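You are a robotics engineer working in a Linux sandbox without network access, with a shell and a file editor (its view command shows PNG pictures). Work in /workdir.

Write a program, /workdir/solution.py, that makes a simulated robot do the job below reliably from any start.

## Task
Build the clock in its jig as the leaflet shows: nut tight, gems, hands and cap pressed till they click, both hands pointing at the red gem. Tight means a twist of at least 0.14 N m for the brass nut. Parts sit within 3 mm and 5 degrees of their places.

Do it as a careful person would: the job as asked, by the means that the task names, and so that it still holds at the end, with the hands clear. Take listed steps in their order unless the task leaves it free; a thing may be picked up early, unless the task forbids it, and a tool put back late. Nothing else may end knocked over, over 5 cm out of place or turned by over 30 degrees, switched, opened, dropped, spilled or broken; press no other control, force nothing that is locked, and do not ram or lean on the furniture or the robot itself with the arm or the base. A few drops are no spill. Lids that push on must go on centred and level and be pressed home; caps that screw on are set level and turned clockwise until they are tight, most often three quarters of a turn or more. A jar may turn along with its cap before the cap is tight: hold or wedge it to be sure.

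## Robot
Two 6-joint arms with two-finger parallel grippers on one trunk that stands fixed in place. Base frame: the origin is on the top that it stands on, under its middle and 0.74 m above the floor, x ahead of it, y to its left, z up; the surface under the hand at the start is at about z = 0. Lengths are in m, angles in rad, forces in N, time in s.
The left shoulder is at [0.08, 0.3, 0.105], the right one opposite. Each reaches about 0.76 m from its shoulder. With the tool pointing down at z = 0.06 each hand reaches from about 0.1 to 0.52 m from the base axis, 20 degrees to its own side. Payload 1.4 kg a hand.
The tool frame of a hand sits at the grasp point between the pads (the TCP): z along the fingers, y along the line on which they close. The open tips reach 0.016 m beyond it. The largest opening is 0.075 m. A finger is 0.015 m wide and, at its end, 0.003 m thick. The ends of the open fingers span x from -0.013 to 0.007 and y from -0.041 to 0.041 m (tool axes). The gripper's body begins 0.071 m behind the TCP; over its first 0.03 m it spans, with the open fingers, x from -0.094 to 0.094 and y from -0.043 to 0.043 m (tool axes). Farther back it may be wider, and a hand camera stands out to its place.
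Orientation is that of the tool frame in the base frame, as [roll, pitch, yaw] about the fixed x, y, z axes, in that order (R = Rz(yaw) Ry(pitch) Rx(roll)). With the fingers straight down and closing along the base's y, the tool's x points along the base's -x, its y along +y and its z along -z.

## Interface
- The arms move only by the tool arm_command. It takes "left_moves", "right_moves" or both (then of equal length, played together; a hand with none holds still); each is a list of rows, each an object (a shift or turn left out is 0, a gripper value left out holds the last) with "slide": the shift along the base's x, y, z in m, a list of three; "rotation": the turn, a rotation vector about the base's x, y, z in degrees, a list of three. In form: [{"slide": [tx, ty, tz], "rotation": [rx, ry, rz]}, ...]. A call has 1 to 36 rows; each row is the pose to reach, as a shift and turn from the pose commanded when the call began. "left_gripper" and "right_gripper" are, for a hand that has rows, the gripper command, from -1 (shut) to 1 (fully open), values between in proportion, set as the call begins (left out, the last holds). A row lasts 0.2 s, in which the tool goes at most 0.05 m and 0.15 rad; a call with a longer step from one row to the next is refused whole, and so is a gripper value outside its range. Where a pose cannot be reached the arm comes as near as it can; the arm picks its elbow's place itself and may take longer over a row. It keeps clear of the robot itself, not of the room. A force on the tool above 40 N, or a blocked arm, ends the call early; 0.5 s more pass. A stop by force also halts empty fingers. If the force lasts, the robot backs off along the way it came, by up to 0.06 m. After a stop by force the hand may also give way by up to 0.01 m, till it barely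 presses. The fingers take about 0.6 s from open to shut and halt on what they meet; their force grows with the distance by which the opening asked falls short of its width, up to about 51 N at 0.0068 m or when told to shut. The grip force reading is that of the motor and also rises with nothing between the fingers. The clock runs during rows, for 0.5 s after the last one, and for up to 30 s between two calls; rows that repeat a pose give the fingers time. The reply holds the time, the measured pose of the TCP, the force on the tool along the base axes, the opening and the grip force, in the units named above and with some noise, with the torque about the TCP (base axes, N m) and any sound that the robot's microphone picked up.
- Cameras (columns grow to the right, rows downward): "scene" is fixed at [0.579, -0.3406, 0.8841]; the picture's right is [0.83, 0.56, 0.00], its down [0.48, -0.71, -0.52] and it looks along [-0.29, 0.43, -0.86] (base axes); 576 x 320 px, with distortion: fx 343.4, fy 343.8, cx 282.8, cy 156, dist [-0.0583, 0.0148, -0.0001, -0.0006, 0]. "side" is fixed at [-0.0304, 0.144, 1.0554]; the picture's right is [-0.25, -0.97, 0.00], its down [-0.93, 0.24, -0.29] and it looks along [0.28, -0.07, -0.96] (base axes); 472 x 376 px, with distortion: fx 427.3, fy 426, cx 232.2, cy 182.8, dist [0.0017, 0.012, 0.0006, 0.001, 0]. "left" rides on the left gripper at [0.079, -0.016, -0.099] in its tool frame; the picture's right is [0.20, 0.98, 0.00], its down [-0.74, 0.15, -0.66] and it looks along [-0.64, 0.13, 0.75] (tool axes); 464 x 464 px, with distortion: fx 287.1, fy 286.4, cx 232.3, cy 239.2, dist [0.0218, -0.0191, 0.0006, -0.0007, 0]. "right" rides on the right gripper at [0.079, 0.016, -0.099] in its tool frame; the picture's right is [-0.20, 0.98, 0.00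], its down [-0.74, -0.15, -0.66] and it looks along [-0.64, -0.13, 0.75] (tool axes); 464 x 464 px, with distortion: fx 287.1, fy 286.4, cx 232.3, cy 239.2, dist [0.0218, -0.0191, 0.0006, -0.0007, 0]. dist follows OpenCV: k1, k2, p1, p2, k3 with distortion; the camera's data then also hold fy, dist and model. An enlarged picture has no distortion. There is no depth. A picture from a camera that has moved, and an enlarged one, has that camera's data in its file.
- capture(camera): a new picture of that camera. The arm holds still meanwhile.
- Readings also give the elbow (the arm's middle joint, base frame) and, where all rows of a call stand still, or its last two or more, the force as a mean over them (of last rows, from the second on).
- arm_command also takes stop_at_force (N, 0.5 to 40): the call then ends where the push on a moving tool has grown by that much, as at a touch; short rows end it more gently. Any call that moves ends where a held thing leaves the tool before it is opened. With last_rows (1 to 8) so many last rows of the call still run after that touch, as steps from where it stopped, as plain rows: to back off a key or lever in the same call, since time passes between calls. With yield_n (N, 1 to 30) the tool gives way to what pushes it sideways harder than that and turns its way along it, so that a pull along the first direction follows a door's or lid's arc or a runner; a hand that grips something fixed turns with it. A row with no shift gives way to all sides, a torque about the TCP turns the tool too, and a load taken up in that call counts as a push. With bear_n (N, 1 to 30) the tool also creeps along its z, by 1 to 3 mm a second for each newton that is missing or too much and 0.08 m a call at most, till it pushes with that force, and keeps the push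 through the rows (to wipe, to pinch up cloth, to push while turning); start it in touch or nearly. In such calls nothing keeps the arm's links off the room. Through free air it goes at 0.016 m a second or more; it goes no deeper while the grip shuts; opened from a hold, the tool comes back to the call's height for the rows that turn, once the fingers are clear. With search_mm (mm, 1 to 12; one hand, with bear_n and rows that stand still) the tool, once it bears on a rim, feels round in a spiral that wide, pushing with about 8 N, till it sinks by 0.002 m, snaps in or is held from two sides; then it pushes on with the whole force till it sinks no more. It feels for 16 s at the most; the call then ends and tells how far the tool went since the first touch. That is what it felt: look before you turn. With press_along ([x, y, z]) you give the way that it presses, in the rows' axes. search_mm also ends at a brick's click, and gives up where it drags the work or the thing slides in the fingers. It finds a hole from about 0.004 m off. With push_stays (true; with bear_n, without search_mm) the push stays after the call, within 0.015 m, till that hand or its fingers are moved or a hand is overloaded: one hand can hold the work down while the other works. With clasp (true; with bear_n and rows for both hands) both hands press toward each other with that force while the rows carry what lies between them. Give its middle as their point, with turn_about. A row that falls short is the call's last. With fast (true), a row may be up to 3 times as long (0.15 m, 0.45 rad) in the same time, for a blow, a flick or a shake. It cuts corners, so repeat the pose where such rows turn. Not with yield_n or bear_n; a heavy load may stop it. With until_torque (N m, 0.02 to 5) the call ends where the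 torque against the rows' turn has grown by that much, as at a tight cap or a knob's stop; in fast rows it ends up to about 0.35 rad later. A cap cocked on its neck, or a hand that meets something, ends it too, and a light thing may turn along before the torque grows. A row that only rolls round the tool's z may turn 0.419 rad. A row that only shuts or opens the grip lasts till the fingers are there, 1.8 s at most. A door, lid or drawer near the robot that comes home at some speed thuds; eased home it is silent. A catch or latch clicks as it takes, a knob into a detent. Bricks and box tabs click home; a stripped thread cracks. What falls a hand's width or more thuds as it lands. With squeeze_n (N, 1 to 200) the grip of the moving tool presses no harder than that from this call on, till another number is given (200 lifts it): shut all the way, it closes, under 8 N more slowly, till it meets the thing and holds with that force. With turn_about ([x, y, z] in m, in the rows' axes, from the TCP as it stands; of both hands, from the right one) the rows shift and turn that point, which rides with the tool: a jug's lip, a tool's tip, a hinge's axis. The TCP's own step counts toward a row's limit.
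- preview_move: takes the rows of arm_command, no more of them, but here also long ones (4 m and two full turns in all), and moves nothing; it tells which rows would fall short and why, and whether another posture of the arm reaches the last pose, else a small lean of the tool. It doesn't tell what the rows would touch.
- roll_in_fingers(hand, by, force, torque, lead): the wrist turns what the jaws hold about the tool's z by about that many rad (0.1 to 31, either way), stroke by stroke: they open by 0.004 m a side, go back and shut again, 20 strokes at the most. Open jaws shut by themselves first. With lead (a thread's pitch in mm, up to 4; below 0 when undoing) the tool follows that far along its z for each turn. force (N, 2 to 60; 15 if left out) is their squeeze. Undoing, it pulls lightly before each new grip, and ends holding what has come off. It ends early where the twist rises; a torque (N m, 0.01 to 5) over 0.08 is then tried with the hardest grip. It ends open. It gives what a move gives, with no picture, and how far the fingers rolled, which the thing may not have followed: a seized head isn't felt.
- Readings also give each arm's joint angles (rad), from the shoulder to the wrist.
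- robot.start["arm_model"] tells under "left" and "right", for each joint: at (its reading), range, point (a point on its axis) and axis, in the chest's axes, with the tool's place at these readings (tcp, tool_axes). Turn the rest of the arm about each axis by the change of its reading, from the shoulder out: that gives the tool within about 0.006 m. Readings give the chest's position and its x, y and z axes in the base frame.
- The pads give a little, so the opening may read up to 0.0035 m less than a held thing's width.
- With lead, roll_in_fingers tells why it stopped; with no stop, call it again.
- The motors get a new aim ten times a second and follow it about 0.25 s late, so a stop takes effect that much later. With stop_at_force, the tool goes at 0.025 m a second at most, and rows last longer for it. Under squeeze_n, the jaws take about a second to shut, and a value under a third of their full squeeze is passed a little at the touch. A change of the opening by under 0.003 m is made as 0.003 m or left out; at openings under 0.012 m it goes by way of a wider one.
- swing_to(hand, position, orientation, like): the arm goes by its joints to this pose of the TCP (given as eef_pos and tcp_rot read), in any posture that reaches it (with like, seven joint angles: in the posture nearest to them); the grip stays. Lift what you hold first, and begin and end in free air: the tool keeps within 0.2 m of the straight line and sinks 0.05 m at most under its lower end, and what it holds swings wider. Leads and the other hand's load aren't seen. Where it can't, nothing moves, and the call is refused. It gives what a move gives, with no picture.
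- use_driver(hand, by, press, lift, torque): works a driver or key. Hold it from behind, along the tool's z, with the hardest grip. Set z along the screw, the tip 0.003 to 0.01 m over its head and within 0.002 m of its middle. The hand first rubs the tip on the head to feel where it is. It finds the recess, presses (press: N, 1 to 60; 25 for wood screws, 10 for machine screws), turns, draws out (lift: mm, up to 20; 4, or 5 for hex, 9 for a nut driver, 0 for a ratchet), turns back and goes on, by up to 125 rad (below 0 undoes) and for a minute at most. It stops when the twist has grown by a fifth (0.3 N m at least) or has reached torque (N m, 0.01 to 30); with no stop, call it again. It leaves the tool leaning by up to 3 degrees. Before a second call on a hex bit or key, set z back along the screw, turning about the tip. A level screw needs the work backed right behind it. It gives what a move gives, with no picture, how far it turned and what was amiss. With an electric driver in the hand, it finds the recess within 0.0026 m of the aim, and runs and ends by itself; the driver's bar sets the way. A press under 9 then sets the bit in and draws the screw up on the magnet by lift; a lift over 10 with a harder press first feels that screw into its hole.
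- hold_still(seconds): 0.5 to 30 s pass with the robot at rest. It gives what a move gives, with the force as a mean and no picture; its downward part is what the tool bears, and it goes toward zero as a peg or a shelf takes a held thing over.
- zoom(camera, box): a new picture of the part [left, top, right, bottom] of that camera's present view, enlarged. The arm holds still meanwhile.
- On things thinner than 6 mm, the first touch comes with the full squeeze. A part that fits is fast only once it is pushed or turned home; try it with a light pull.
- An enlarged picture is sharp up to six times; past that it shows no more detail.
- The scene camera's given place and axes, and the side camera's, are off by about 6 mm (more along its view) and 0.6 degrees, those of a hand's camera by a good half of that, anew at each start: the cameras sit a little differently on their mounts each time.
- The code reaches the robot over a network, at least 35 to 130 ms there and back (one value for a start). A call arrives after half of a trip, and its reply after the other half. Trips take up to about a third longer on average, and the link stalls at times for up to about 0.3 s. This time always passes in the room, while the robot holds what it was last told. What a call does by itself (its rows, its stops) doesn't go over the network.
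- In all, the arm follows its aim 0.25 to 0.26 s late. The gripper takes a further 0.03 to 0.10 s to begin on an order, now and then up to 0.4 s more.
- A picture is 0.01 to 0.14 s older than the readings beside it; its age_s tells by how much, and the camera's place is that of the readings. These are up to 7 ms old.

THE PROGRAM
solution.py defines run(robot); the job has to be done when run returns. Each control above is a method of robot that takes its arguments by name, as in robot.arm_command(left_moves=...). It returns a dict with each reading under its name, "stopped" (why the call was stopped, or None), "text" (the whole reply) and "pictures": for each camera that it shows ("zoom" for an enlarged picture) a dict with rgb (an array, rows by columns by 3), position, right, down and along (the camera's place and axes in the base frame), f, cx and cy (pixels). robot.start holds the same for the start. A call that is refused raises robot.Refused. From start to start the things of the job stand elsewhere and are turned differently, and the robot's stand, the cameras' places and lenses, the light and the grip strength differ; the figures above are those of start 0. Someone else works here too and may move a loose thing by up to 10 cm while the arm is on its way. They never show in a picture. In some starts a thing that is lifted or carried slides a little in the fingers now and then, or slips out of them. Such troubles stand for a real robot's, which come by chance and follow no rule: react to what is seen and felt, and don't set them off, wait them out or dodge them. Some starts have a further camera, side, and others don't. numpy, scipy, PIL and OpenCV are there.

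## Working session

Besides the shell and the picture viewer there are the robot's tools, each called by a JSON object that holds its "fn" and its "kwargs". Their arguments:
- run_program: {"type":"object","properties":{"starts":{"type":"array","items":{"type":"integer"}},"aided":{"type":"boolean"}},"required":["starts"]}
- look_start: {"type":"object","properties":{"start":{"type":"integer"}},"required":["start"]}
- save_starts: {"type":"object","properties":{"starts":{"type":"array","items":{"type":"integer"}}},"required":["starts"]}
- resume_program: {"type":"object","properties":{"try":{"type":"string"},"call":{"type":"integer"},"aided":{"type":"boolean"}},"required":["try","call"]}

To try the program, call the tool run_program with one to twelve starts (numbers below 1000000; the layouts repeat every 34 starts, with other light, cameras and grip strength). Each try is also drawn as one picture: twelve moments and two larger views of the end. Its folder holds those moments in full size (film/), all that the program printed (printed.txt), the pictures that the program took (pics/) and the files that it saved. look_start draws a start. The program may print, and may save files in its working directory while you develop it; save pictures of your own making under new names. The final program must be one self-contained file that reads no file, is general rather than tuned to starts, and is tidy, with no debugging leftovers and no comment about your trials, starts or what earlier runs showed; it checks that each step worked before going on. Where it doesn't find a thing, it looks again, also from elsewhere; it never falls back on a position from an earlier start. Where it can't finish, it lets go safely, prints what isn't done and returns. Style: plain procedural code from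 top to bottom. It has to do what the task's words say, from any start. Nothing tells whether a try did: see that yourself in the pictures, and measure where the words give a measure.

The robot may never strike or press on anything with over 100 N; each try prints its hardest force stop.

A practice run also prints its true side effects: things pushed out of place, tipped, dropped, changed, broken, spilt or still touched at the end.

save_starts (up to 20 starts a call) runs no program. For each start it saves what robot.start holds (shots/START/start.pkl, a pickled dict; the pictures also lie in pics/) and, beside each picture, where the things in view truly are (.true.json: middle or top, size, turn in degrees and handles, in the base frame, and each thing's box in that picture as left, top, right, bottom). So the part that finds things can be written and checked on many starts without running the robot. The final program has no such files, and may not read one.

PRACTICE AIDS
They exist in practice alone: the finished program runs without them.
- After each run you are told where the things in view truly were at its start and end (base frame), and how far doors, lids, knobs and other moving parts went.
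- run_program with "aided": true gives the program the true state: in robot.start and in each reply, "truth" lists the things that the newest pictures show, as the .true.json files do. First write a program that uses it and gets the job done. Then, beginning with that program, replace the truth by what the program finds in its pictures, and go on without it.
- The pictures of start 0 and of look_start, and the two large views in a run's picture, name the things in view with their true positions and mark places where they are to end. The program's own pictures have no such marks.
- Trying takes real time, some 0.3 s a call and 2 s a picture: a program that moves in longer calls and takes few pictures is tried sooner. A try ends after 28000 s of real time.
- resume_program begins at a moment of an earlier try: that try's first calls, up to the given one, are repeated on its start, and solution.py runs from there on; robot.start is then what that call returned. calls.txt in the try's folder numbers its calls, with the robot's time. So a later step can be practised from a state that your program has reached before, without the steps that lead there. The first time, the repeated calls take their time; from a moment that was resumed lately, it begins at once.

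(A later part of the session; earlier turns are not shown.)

View /workdir/v/a.png

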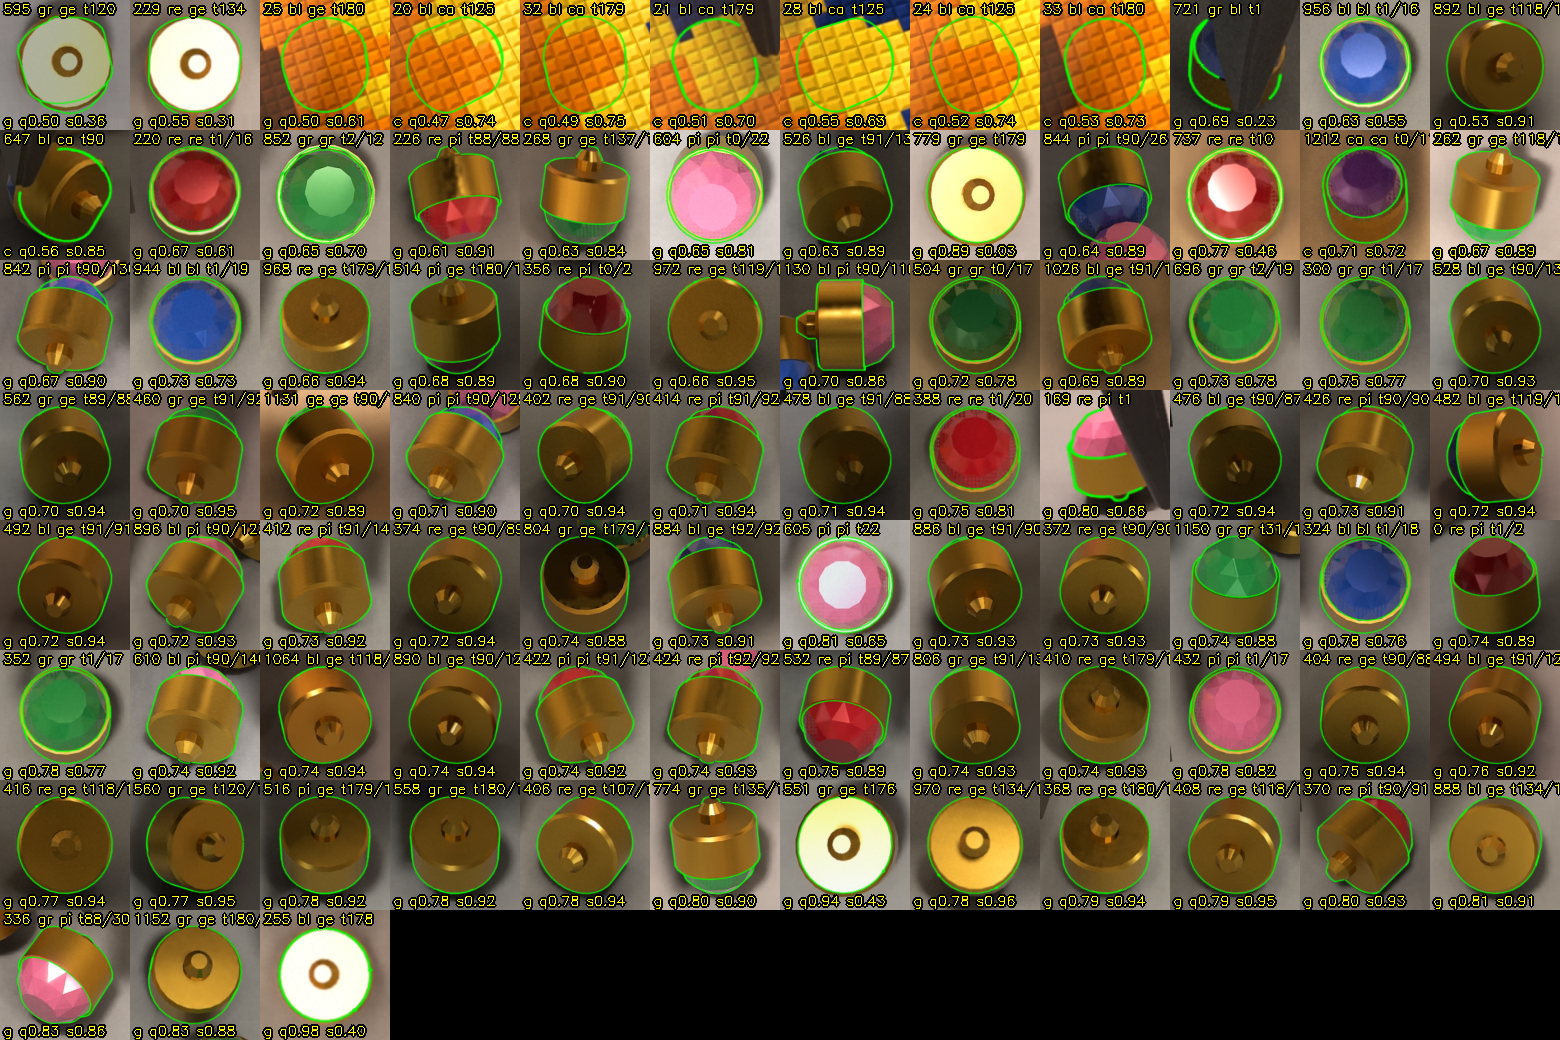

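```bash
cd /workdir && wc -l src/* && cat mk.sh && cat dev.py && cat src/45_small*
```

```text
    90 src/10_geometry.py
    40 src/15_shapes.py
    46 src/16_parts.py
   137 src/20_arm.py
   305 src/30_vision.py
    66 src/35_table.py
   142 src/37_moving.py
   110 src/40_survey.py
   195 src/45_small.py
    86 src/50_search.py
   158 src/60_plan.py
   236 src/70_handle.py
   269 src/72_install.py
   176 src/75_dial.py
    55 src/80_nut.py
    69 src/90_job.py
  2180 total
#!/bin/bash
# mk.sh [experiment]: concatenates the sources into solution.py
cd /workdir
if [ -n "$1" ]; then cat src/*.py dev.py "$@" > solution.py; else cat src/*.py > solution.py; fi
python3 -m py_compile solution.py
import pickle, time, base64, zlib, traceback
LOG=open('log.txt','w'); REC=open('rec.pkl','wb'); CALLS=[0]; T0=time.time(); T1=[]
def fmt(x):
    if isinstance(x,np.ndarray): return np.round(x,1).tolist() if x.ndim==1 else where(x)
    return round(float(x),2) if isinstance(x,(float,np.floating)) else x
def where(T): return '(%.1f %.1f %.1f y%.1f t%.1f)'%(*T[:3,3]/MM,yaw_of(T)/DEG,tilt_of(T)/DEG)
def log(*a): print('[%d %ds]'%(CALLS[0],time.time()-T0),*[fmt(x) for x in a],file=LOG,flush=True)
def dm(d): return 'r%s s%s'%(np.round(d[:3]/DEG,1).tolist(),np.round(d[3:]/MM,1).tolist())
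def slim(r): return {**r,'pictures':{k:{**p,'rgb':None} for k,p in r.get('pictures',{}).items()}}
plain_call=call
def call(control,**a):
    if CALLS[0]==0 and REC.tell()==0: pickle.dump(robot.start,REC)
    CALLS[0]+=1
    if not T1: T1.append(time.time())
    if time.time()-T1[0]>globals().get('LIMIT',4200): log('TIMEOUT'); raise SystemError('out of real time')
    try: r=plain_call(control,**a)
    except Trouble as e:
        pickle.dump((control,a,str(e)),REC); REC.flush(); log('REFUSED',e); raise
    pickle.dump((control,a,slim(r)),REC); REC.flush()
    extra={k:v for k,v in r.items() if 'cx and cy' not in k and not k.startswith(HANDS+('chest',)) and k not in('text','clock','pictures','truth','arm_model','taken') and v is not None}
    for k in r:
        if 'out of reach' in k: extra[k[:20]]=str(r[k])[-70:]
    if extra: log('  >',control,{k:v for k,v in a.items() if 'moves' not in k},extra)
    return r
STATE=('things','fixes','arm_error','mount_error','mount_given','table_colour','opening','lenses','reading','read_pose','trim','holding','fallen','NAME')
NAME={}
def checkpoint(name):
    log('CHECKPOINT',name); NAME['n']=name if name!='resumed' else NAME.get('n'); pickle.dump({k:globals()[k] for k in STATE},open('state_%d.pkl'%CALLS[0],'wb'))
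def resume(r):
    global robot
    robot=r; log('start keys',[k for k in r.start if not k.startswith(HANDS)],r.start.get('clock'))
    st=pickle.loads(zlib.decompress(base64.b64decode(BLOB)))
    key=min(st,key=lambda k:abs(k-r.start.get('clock',k))); s=st[key]
    for k,v in s.items(): globals()[k]=v
    for t in things: t.tried=getattr(t,'tried',[])
    take_readings(r.start); checkpoint('resumed')
def go_on(r):
    resume(r); todo=list(JOB); the('base').fixed=True
    for t in things:
        if t.fixed and t.kind in todo: todo.remove(t.kind)
    try:
        if NAME.get('n')=='nut on': tighten_nut(); checkpoint('nut')
        while todo and todo[0] not in globals().get('UNTIL',()):
            if todo[0] not in globals().get('SKIP',()): do(todo[0]); checkpoint(todo[0])
            todo.pop(0)
    except Trouble as e: log('STOPPED',e); print('stopped',e)
    clear_hands(); print('not done',todo)


# ---------------------------------------------------------------- finding the small parts

GEMS = ("red gem", "blue gem", "green gem", "pink gem", "gem")  # the last is one whose colour does not show
TUMBLING = GEMS + ("cap",)
POINTED = ("movement", "hour hand", "minute hand")
# The tilts in degrees at which the parts may rest.
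SMALL = {**dict.fromkeys(POINTED + ("rubber washer", "steel washer", "nut"), [0]), **dict.fromkeys(GEMS, [0, 31, 90, 118, 134, 180]),
         "cap": [0, 90, 125, 180]}
# The colours by which parts are first spotted, with the least and most square mm of it and the kinds that it may be.
SEEDS = {"label": (150, 1000, ["movement"]), "rubber": (200, 700, ["rubber washer"]), "steel": (100, 500, ["steel washer"]),
         "black": (150, 900, ["hour hand"]), "pale": (150, 900, ["minute hand"]), "purple": (12, 200, ["cap"]),
         **{kind.split()[0]: (12, 300, [kind]) for kind in GEMS[:4]}, "brass": (50, 700, ["nut", "cap", "gem"])}

# The red, green and blue of the domes, as shares of the strongest.
DOMES = {"red gem": (1, 0.25, 0.25), "blue gem": (0.38, 0.52, 1), "green gem": (0.43, 1, 0.5), "pink gem": (1, 0.51, 0.66)}

false_sightings = []


def waist(kind):
    """The middle of the band by which the part is gripped, in its own frame."""
    return UP * {"movement": 25, "rubber washer": 2, "steel washer": 1}.get(kind, 4) * MM


def centre(thing):
    return placed(thing.T, waist(thing.kind))


def floor_map():
    return height_map([thing for thing in things if thing.kind not in SMALL])


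def waist_height(kind, rotation, floor, point):
    """How high the waist of the part is when it rests on the floor near the point."""
    in_hole = kind in GEMS and rotation[2, 2] > 0.97 and floor > BOARD_TOP + MM and any(
        np.linalg.norm((placed(tray.T, np.array(TRAY_HOLES) * MM) - point)[:, :2], axis=1).min() < 0.015 for tray in all_of("tray"))
    return floor + rotation[2] @ waist(kind) - (0 if in_hole else np.min(corners_of(kind) @ rotation[2]))


def by_waist(kind, rotation, point):
    return pose(rotation, point - rotation @ waist(kind))


def ways_to_rest(view, kind, point, floors, like=None):
    """The poses in which the part may lie on the line of sight to the point; for a clock hand, turned about like that pose."""
    under = height_at(floors, point + grid([5 * MM, 5 * MM, 0], 5 * MM))
    floor = float(np.median(under) if kind in TUMBLING + ("movement",) else under.max())
    turns = [turn(UP * yaw * DEG) @ turn([0, tilt * DEG, 0]) for tilt in SMALL[kind]
             for yaw in range(0, 360, 8 if kind in POINTED else 20 if tilt % 180 else 360)]
    if like is not None and "hand" in kind:
        turns = [R for R in turns if abs(wrap(yaw_of(R) - yaw_of(like))) < 20 * DEG]
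    return [by_waist(kind, R, on_plane(view, project(view, point), waist_height(kind, R, floor, point))[0]) for R in turns]


def overlay(view, kind, starts, reach):
    """Slides a drawing of each start over the picture. For each: the share of it that its colours fill, and the pose there."""
    middle, span = placed(starts[0], waist(kind)), np.linalg.norm(corners_of(kind) - waist(kind), axis=1).max()
    size = pixel_size(view, middle)
    grain = max(min(span / 26, 1 * MM), reach / 60)
    zoom = size / grain
    half, slide = int(1.3 * span / size * zoom) + 4, int(reach / size * zoom) + 1
    offsets = np.arange(-half - slide, half + slide + 1) / zoom
    pixels = (project(view, middle) + np.stack(np.meshgrid(offsets, offsets), -1)).astype(np.float32)
    rgb = cv2.remap(cv2.GaussianBlur(view.rgb, (0, 0), 0.4 / min(zoom, 1)), pixels, None, cv2.INTER_LINEAR, borderMode=cv2.BORDER_REPLICATE)
    counts = cv2.remap(open_pixels(view), pixels, None, cv2.INTER_NEAREST)
    colours = sorted({piece.colour for piece in SHAPES[kind]} - {None})
    if counts.any():
        rgb[counts == 0] = np.median(rgb[counts > 0], axis=0)
    window = 2 * [int(0.022 / grain)]
    likes = [likeness(rgb, colour, window) for colour in colours]
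    glare = np.clip(rgb.min(-1) - 2, -1, 0)
    if kind in TUMBLING:
        glare = 1.5 * likeness(rgb, "pale", window) * np.clip(4 * rgb.mean(-1) - 4.4, 0, 1) - 1
    votes = [np.clip(4 * (like - min(np.median(like * counts), 0.5)) - 1, glare, 1) * counts for like in likes]
    results = []
    for T in starts:
        drawing, anchor = np.zeros((2 * half + 1, 2 * half + 1), np.uint8), placed(T, waist(kind))
        from_above = (view.eye - anchor) @ T[:3, 2] > 0
        for piece in SHAPES[kind] if from_above else [piece for piece in SHAPES[kind][::-1] if piece.planes is not None]:
            corners = ((project(view, placed(T, piece.points)) - project(view, anchor)) * zoom * 0.97 + half) * 16
            cv2.fillConvexPoly(drawing, cv2.convexHull(corners.astype(np.int32)), (colours + [None]).index(piece.colour) + 1, cv2.LINE_8, 4)
        total = 0
        for i, vote in enumerate(votes):
            region = (drawing == i + 1).astype(np.float32)
            ring = cv2.dilate(region, np.ones((5, 5), np.uint8)) - region
            total = total + cv2.matchTemplate(vote, region, cv2.TM_CCORR) - cv2.matchTemplate(np.maximum(vote, 0), ring, cv2.TM_CCORR)
        best = np.array(np.unravel_index(total.argmax(), total.shape)[::-1])
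        results.append((total.max(), np.sum((drawing > 0) & (drawing <= len(colours))), shifted(T, view.T[:3, :2] @ (best - slide) * size / zoom)))
    area = np.mean([area for _, area, _ in results])
    return sorted(((total / area, T) for total, _, T in results), key=lambda entry: -entry[0])


def trace(view, kind, starts, reach):
    """Slides the outline of a clock hand over the picture's sharp edges, turning it a little. Gives what overlay gives."""
    turned = [T @ level((0, 0, 0), a * DEG) for T in starts for a in (-2.7, 0, 2.7)]
    return match(view, SHAPES[kind], turned, grid([reach, reach, 0], 0.8 * MM), 0.8 * MM, 100, contrast)


def grounded(view, found, floors):
    """The found pose, slid along the line of sight onto the likeliest floor."""
    point, R = centre(found), found.T[:3, :3]
    doubt = 2 * MM + 10 * pixel_size(view, point)
    options = []
    for floor in np.unique(height_at(floors, point + grid([0.024, 0.024, 0], 3 * MM))):
        moved = on_plane(view, project(view, point), waist_height(found.kind, R, floor, point))[0]
        over = np.any(height_at(floors, moved + grid([3 * MM, 3 * MM, 0], 3 * MM)) == floor)
        options.append((((moved[2] - point[2]) / doubt) ** 2 + 12 * (not over) - min(floor, 0.05) / (6 * MM), moved))
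    return by_waist(found.kind, R, min(options, key=lambda option: option[0])[1])


def fit_small(view, kind, T, slack, reach, axes=np.eye(3), expected=None, size_doubt=0.01, plain=False):
    """Fits the part about its waist; plain: to edges of any colour. The score tells how well its colours fill its outline."""
    offset = pose(None, waist(kind))
    shape = [Record(colour=None if plain else piece.colour, points=piece.points - waist(kind),
                    planes=None if piece.planes is None else piece.planes @ offset) for piece in SHAPES[kind]]
    found = fit([view], shape, T @ offset, slack, reach, axes, 200, None if expected is None else expected @ offset, size_doubt)
    found.T, found.kind = found.T @ inverse(offset), kind
    found.score = overlay(view, kind, [found.T], 0)[0][0]
    return found


def kind_by_dome(view, kind, T):
    """The kind of the gem at T by the colour of its dome, or "gem" where too little of that shows."""
    dome = np.concatenate([circle(r * MM, z * MM) for r, z in ((7.1, 9.6), (6.2, 11.4), (4.6, 13), (2, 13.4))])
    points = placed(T, dome[~blocked(placed(inverse(T), view.eye), dome, SHAPES["gem"], -0.05 * MM)])
    points = points[in_sight(view, points)]
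    rgb = sample(view, project(view, points)[None]) if len(points) else np.ones((1, 1, 3))
    rgb = rgb[likeness(rgb, "jewel") > 0.6]
    global TINT
    TINT = None
    if len(rgb) < max(5, 0.3 * len(points)):
        return "gem"
    tint = np.median(rgb / rgb.max(1, keepdims=True), axis=0)
    TINT = (*tint, len(rgb), np.median(rgb.max(1)))
    return min(DOMES, key=lambda kind: np.linalg.norm(tint - DOMES[kind]))


def locate(view, kind, starts, reach, floors):
    """The best fit of a resting part that lies within reach of one of these poses, or None. sunk: how far under its floor it seems."""
    sharp = pixel_size(view, starts[0][:3, 3]) < 0.35 * MM
    shiny = sharp and kind in TUMBLING
    ranked = trace(view, kind, starts, reach) if sharp and "hand" in kind else overlay(view, kind, starts, reach)
    if ranked[0][0] < (-0.5 if shiny else 0.12):
        return None
    tilt = 4 * DEG if sharp and kind not in POINTED else 0.5 * DEG
    tries = [(T, tilt, 0.0) for _, T in ranked[:3 if sharp else 1]]
    if shiny:
        by_tilt = {round(tilt_of(T), 2): T for score, T in ranked[::-1] if score > ranked[0][0] - 0.5}
        tries = [(T, 0.4 * DEG, 0.0) for T in [ranked[1][1], *by_tilt.values()]] + [(ranked[0][1], 6 * DEG, 0.15)]
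    fits = [(fit_small(view, kind, T, [free, free, 10 * DEG] + [4 * MM if sharp else 1 * MM] * 3, (2.2 if kind in POINTED else 1.5) * MM,
                       size_doubt=0.005, plain=shiny), handicap) for T, free, handicap in tries]
    found = max(fits, key=lambda entry: entry[0].quality + 0.6 * entry[0].score - entry[1])[0]
    resting = grounded(view, found, floors)
    slack = [0.4 * DEG if shiny else 0.3 * tilt] * 2 + [10 * DEG, 8 * MM, 8 * MM, (2.5 if sharp else 1) * MM]
    found = fit_small(view, kind, found.T if sharp else resting, slack, 1.2 * MM, expected=resting, size_doubt=0.01 if sharp else 0.025, plain=shiny)
    found.sunk = (resting - found.T)[2] @ [*waist(kind), 1]
    found.share = share_in_sight(view, SHAPES[kind], found.T)
    found.dome = kind_by_dome(view, kind, found.T) if kind in GEMS else kind
    found.tint = TINT if kind in GEMS else None
    return found


def examine(view, kind, T, reach, floors):
    return [locate(view, k, ways_to_rest(view, k, placed(T, waist(kind)), floors, T), reach, floors) for k in ("gem", "cap")]


def noted_near(view, point, radius):
    """Whether a part is already noted close to the line of sight to the point."""
    ray = unit(point - view.eye)
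    return any(np.linalg.norm(np.cross(placed(thing.T, piece.points.mean(0)) - view.eye, ray)) < radius
               for thing in things if thing.kind in SMALL for piece in SHAPES[thing.kind])


def find_small(views, fallen=()):
    """Notes the parts that the views show, going by the clearest sightings first. Only the fallen kinds are sought on the clock."""
    def wanted(kinds):
        return [kind for kind in kinds if kind in GEMS or not all_of(kind)]

    floors = floor_map()
    seeds = [(colour == "brass", pixel_size(view, seed) / unit(view.eye - seed)[2], view, kinds, seed) for view in views
             for colour, (least, most, kinds) in SEEDS.items() if wanted(kinds)
             for seed in patches(view, colour, 0.016, least, most) if pixel_size(view, seed) < 1.15 * MM]
    for _, _, view, kinds, seed in sorted(seeds, key=lambda entry: entry[:2]):
        highest = 0.05 if set(kinds) & set(fallen) else 0.02
        if height_at(floors, seed) > highest or noted_near(view, seed, 11 * MM):
            continue
        fits = [locate(view, kind, ways_to_rest(view, kind, seed, floors), 0.036 if kind in POINTED else 0.007, floors) for kind in wanted(kinds)]
        found = max(filter(None, fits), key=lambda found: found.quality + found.score, default=None)
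        if not found or found.T[2, 3] > highest + 0.015 or noted_near(view, centre(found), 9 * MM):
            continue
        mistaken = sum(np.linalg.norm(centre(found) - place) < 0.012 for place in false_sightings) > 1
        if not mistaken and (found.quality > 0.38 or found.T[2, 3] < 0.035):
            note(found.kind, shifted(found.T, found.sunk * UP))
```

```bash
cd /workdir && cat src/10_geometry* src/15_shapes* src/16_parts* src/20_arm*
```

```text
"""Builds the sunflower clock of the leaflet with two arms and the cameras on their hands."""
from types import SimpleNamespace as Record

import cv2
import numpy as np
from scipy.optimize import least_squares
from scipy.spatial import ConvexHull
from scipy.spatial.transform import Rotation

MM = 0.001
DEG = np.pi / 180
UP = np.array([0.0, 0.0, 1.0])
HANDS = ("left", "right")


class Trouble(Exception):
    """A step did not work."""


# ---------------------------------------------------------------- poses (4 x 4 matrices)

def unit(v):
    return v / np.maximum(np.linalg.norm(v, axis=-1, keepdims=True), 1e-12)


def wrap(angle):
    return (angle + np.pi) % (2 * np.pi) - np.pi


def pose(rotation=None, position=(0, 0, 0)):
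    T = np.eye(4)
    if rotation is not None:
        T[:3, :3] = rotation
    T[:3, 3] = position
    return T


def turn(vector):
    return cv2.Rodrigues(np.asarray(vector, float))[0]


def turn_of(rotation):
    return Rotation.from_matrix(rotation).as_rotvec()


def turn_onto(a, b):
    """The smallest rotation that takes direction a to direction b."""
    axis = np.cross(a, b)
    return turn(unit(axis) * np.arctan2(np.linalg.norm(axis), np.dot(a, b)))


def level(position, yaw=0.0):
    return pose(turn(UP * yaw), position)


def yaw_of(T):
    return np.arctan2(T[1, 0], T[0, 0])


def tilt_of(T):
    return np.arccos(np.clip(T[2, 2], -1, 1))


def inverse(T):
    return pose(T[:3, :3].T, -T[:3, :3].T @ T[:3, 3])


def placed(T, points):
    return np.asarray(points, float) @ T[:3, :3].T + T[:3, 3]


def shifted(T, shift):
    return pose(T[:3, :3], T[:3, 3] + shift)


def nudged(T, x):
    """T turned about its own origin by x[:3] and shifted by x[3:], in the outer axes."""
    return pose(turn(x[:3]) @ T[:3, :3], T[:3, 3] + x[3:6])


def difference(A, B):
    """The turn and shift that take B to A."""
    return np.r_[turn_of(A[:3, :3] @ B[:3, :3].T), A[:3, 3] - B[:3, 3]]


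def circle(radius, z=0.0, count=24):
    a = np.arange(count) * 2 * np.pi / count
    return np.c_[radius * np.cos(a), radius * np.sin(a), np.full(count, z)]




# ---------------------------------------------------------------- shapes: lists of convex solids and flat marks, in mm

def solid(colour, points):
    points = np.asarray(points, float) * MM
    planes = ConvexHull(points).equations
    return Record(colour=colour, points=points, planes=planes[np.unique(planes.round(5), axis=0, return_index=True)[1]])


def mark(colour, outline, z):
    """A flat patch that faces up. Its outline runs anticlockwise."""
    return Record(colour=colour, points=np.c_[np.asarray(outline)[:, :2], np.full(len(outline), z)] * MM, planes=None)


def lathe(colour, *rings, at=(0, 0)):
    return solid(colour, np.concatenate([circle(radius, z, 32) + [*at, 0] for radius, z in rings]))


def spot(colour, radius, z, at=(0, 0)):
    return mark(colour, circle(radius) + [*at, 0], z)


def oblong(x0, x1, y0, y1, corner=0.0):
    middles = ((x1 - corner, y1 - corner), (x0 + corner, y1 - corner), (x0 + corner, y0 + corner), (x1 - corner, y0 + corner))
    return np.array([(x + corner * np.cos(a), y + corner * np.sin(a)) for i, (x, y) in enumerate(middles)
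                     for a in (i + np.linspace(0, 1, 5 if corner else 1)) * np.pi / 2])


def prism(colour, outline, bottom, top):
    return solid(colour, [(x, y, z) for z in (bottom, top) for x, y in outline])


def mosaic(colour, inside, z, cell=2.8):
    """The patch of the dial's tiles whose middles pass the test inside(radius, angle)."""
    x, y = np.meshgrid(*2 * [(np.arange(68) - 33.5) * cell])
    tiles = np.kron(inside(np.hypot(x, y), np.arctan2(y, x)), np.ones((6, 6))).astype(np.uint8)
    outline = max(cv2.findContours(tiles, cv2.RETR_EXTERNAL, cv2.CHAIN_APPROX_SIMPLE)[0], key=len)[::-1, 0]
    return mark(colour, (np.round((outline + 0.5) / 6) - 34) * cell, z)


def gripper_shape(gap):
    """The two finger tips, the two finger roots and the body, in the tool frame."""
    def section(z, x0, x1, y0, y1):
        return [(x, gap / 2 / MM + y, z) for x in (x0, x1) for y in (y0, y1)]
    knee = section(-11.3, -28, 7, 0.65, 7.7)
    parts = (section(16, -6, 6.5, 0, 3) + knee, knee + section(-58, 7.5, 7.6, 3.9, 27) + section(-35, -53.6, -53, 3.4, 13) + section(-58, -53.6, -53, 3.4, 13))
    return [solid("black", np.array(part) * [1, side, 1]) for part in parts for side in (1, -1)] + [prism(None, oblong(-94, 8, -72, 72), -100, -56)]


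def gem_shape(colour):
    return [lathe("brass", (1.3, -4), (2.5, -2), (2.4, 0)), lathe("brass", (7.4, 0), (8, 0.6), (8, 8)),
            lathe(colour, (7.5, 8), (6.5, 10.7), (4, 13.2))]


def hand_shape(colour, bore, *half_blade):
    return [lathe(colour, (7, 0), (7, 8)), prism(colour, [*half_blade, *[(x, -y) for x, y in half_blade]], 1.3, 3.2), spot(None, bore, 8)]


BASE_TOP, TRAY_TOP, BOARD_TOP, PEDESTAL_TOP = np.array([40, 12, 8, 30]) * MM
GEM_RING, PEG_RADIUS, DIAL_RADIUS = np.array([76, 50, 95]) * MM
TRAY_HOLES = [(x, y, 12) for x in (-40, 0, 40) for y in (-60, -20, 20, 60)]
HALF_POCKET = [(24.5, 27.5), (8, 27.5), (8, 47.7), (-20, 47.7), (-20, 27.5), (-36.6, 27.5)]

SHAPES = {
    "base": [prism("pine", oblong(-94, 94, -94, 94), 4, 14), prism("oak", oblong(-75, 75, -75, 75, 12), 14, 39.3),
             mark(None, oblong(-75, 75, -75, 75, 12), 40), mark(None, HALF_POCKET + [(x, -y) for x, y in HALF_POCKET[::-1]], 39.5),
             lathe("brass", (2.2, 40), (2.2, 43), (1.2, 44.5), at=(50, 0)),
             *[prism(None, oblong(76, 91.6, -38, 38) @ turn(UP * k * np.pi / 2)[:2, :2], 14, 25) for k in range(4)]],
    "tray": [prism("pine", oblong(-60, 60, -80, 80, 4), 0, 12), *[spot(None, 2.8, z, (x, y)) for x, y, z in TRAY_HOLES]],
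    "board": [prism("pine", oblong(-56, 56, -111, 111), 0, 8)],
    "movement": [prism(None, oblong(-36, 24, -27, 27, 2.6), 0, 16), mark("label", oblong(-32.2, -20, -23.1, 23.1), 16.1),
                 lathe("brass", (4, 16), (4, 33), (3, 34)), lathe("steel", (2.5, 34), (2.5, 41.3), (1.8, 42)), lathe("steel", (1.25, 42), (1.25, 54.5))],
    "dial": [lathe(None, (95, 0), (95, 3.8)), mosaic("white", lambda r, a: r < 87.3, 4), mosaic("navy", lambda r, a: r < 64.4, 4),
             mosaic("yellow", lambda r, a: r < 47 + 10.5 * np.abs(np.sin(6 * a)) ** 1.5, 4),
             mosaic("orange", lambda r, a: r < 29.75 + 11.25 * np.abs(np.cos(6 * a)) ** 0.7, 4), mosaic("brown", lambda r, a: r < 19.4, 4)],
    "rubber washer": [lathe("rubber", (12, 0), (12, 4)), spot(None, 4.6, 4)],
    "steel washer": [lathe(None, (11, 0), (11, 1.8)), spot("steel", 11, 2), spot(None, 4.85, 2)],
    "nut": [lathe("brass", (10.3, 0), (10.9, 0.6), (10.9, 7.4), (10.3, 8)), spot(None, 4.85, 8)],
    "hour hand": hand_shape("black", 3.4, (6, 2.6), (27.7, 5.7), (42.5, 0.1)),
    "minute hand": hand_shape("pale", 1.3, (6, 2.6), (41, 4), (62.5, 0.1)),
    "cap": [lathe("brass", (6.5, 0), (6.5, 8)), lathe("purple", (5.85, 8), (4.95, 10.2), (3.15, 12))],
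    **{colour + " gem": gem_shape(colour) for colour in ("red", "blue", "green", "pink")},
    "gem": gem_shape("jewel"),
    "pedestal": [lathe(None, (46, 0), (46, 30))],
}


# ---------------------------------------------------------------- the arms

ARM_BASE = {"left": np.array([0.06, 0.3, 0.0]), "right": np.array([0.06, -0.3, 0.0])}
SHOULDER_OUT, SHOULDER_UP = 0.02, 0.105
LINKS, FOREARM_RISE = np.array([0.2640, 0.2522, 0.0740]), 1.8110
WRIST_IN_TOOL = np.array([-0.044, 0.0, -0.1663])
FINGERS_DOWN = np.diag([-1.0, 1.0, -1.0])
JOINT_LOW = np.array([-2.5, -1.536, 0.035, -1.536, -1.536, -2.059])
JOINT_HIGH = np.array([2.5, 2.059, 3.054, 1.536, 1.536, 2.059])
FULL_GAP = 0.075

robot = None
reading = {}
read_pose = {}
arm_error = {hand: np.zeros(12) for hand in HANDS}  # of the six joints, then the turn and shift of the arm's foot
trim = {hand: 0.0 for hand in HANDS}  # how much higher the tool is than that says, where it stands now
opening = {hand: FULL_GAP for hand in HANDS}
sounds = []


def partner(hand):
    return HANDS[1 - HANDS.index(hand)]


def forward(q):
    """The tool's pose from the arm's foot. q: bearing, shoulder, elbow, wrist pitch, swing, roll."""
    rises = np.array([np.pi / 2 - q[1], FOREARM_RISE - q[1] - q[2], np.pi / 2 - q[1] - q[2] - q[3]])
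    out, up = SHOULDER_OUT + LINKS @ np.cos(rises), SHOULDER_UP + LINKS @ np.sin(rises)
    R = turn(UP * q[0]) @ turn([0, q[1] + q[2] + q[3] - np.pi, 0]) @ turn([q[4], 0, 0]) @ turn(UP * q[5]) @ FINGERS_DOWN
    return pose(R, [out * np.cos(q[0]), out * np.sin(q[0]), up] - R @ WRIST_IN_TOOL)


def backward(T):
    """The joint angles for a pose from the arm's foot, and the room left before the elbow is nearly straight."""
    upper, fore, link = LINKS
    wrist = placed(T, WRIST_IN_TOOL)
    bearing = np.arctan2(wrist[1], wrist[0])
    R = turn(-UP * bearing) @ T[:3, :3] @ FINGERS_DOWN
    pitch, swing, roll = np.arctan2(R[0, 2], R[2, 2]), -np.arcsin(np.clip(R[1, 2], -1, 1)), np.arctan2(R[1, 0], R[1, 1])
    out = np.hypot(wrist[0], wrist[1]) - SHOULDER_OUT + link * np.sin(pitch)
    up = wrist[2] - SHOULDER_UP + link * np.cos(pitch)
    span = np.hypot(out, up)
    at_shoulder = np.arccos(np.clip((upper ** 2 + span ** 2 - fore ** 2) / (2 * upper * span), -1, 1))
    at_wrist = np.arccos(np.clip((fore ** 2 + span ** 2 - upper ** 2) / (2 * fore * span), -1, 1))
    shoulder = np.pi / 2 - np.arctan2(up, out) - at_shoulder
    elbow = FOREARM_RISE - np.pi / 2 + at_shoulder + at_wrist
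    stretch = at_shoulder + at_wrist - 0.3 - 10 * max(span - upper - fore, 0)
    return np.array([bearing, shoulder, elbow, pitch + np.pi - shoulder - elbow, swing, roll]), stretch


def foot_of(hand, error):
    return nudged(pose(None, ARM_BASE[hand]), error[6:])


def pose_at(hand, q):
    """Where the tool truly is when the motors stand at q."""
    return shifted(foot_of(hand, arm_error[hand]) @ forward(q + arm_error[hand][:6]), trim[hand] * UP)


def joints_for(hand, T):
    """The motor angles that put the tool at T, and the room left to their limits (below 0: out of reach)."""
    q, stretch = backward(inverse(foot_of(hand, arm_error[hand])) @ shifted(T, -trim[hand] * UP))
    q -= arm_error[hand][:6]
    return q, min(np.min(q - JOINT_LOW), np.min(JOINT_HIGH - q), stretch)


def motor_angles(hand, read):
    return backward(shifted(read, -ARM_BASE[hand]))[0]


def as_read(hand, T):
    return shifted(forward(joints_for(hand, T)[0]), ARM_BASE[hand])


def take_readings(reply):
    reading.update({key: value for key, value in reply.items() if key.startswith(HANDS)})
    for hand in HANDS:
        if hand + "_eef_pos" in reply:
            read_pose[hand] = pose(Rotation.from_euler("xyz", reply[hand + "_tcp_rot"]).as_matrix(), reply[hand + "_eef_pos"])


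def tool(hand):
    return pose_at(hand, motor_angles(hand, read_pose[hand]))


def hand_turn(heading, lean=0.0, side=0.0):
    """Fingers down with the camera looking along heading, then leaned ahead and aside."""
    return turn(UP * heading) @ turn([side, 0, 0]) @ turn([0, -lean, 0]) @ FINGERS_DOWN


def call(control, **arguments):
    try:
        reply = getattr(robot, control)(**arguments)
    except robot.Refused as refusal:
        raise Trouble(f"{control} was refused: {refusal}")
    take_readings(reply)
    sounds.append(str(reply.get("heard")))
    return reply


def as_rows(steps):
    return [{"rotation": (np.asarray(s[:3]) / DEG).tolist(), "slide": np.asarray(s[3:], float).tolist()} for s in steps]


def command(hand, steps, gap=None, **options):
    """One arm_command. Each step is a turn and a shift from the present pose."""
    if gap is not None:
        opening[hand] = gap
        options[hand + "_gripper"] = float(np.clip(2 * gap / FULL_GAP - 1, -1, 1))
    reply = call("arm_command", **{hand + "_moves": as_rows(steps)}, **options)
    if reply["stopped"] and not options.keys() & {"bear_n", "until_torque", "stop_at_force"}:
        raise Trouble(reply["stopped"])
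    return reply


def between(A, B, stride, twist):
    """Poses on the straight way from A to B, A left out."""
    d = difference(B, A)
    count = int(np.ceil(max(np.linalg.norm(d[3:]) / stride, np.linalg.norm(d[:3]) / twist, 1)))
    return [nudged(A, d * (i + 1) / count) for i in range(count)]


def follow(hand, poses, stride=0.04, rest=2, **options):
    """Takes the tool through these true poses."""
    way = [read_pose[hand]]
    for T in poses:
        way += between(way[-1], as_read(hand, T), stride, 0.38 if options.get("fast") else 0.13)
    way += way[-1:] * rest
    for first in range(0, len(way) - 1, 36):
        reply = command(hand, [difference(T, way[first]) for T in way[first + 1:first + 37]], **options)
        if reply["stopped"]:
            break
    return reply
```

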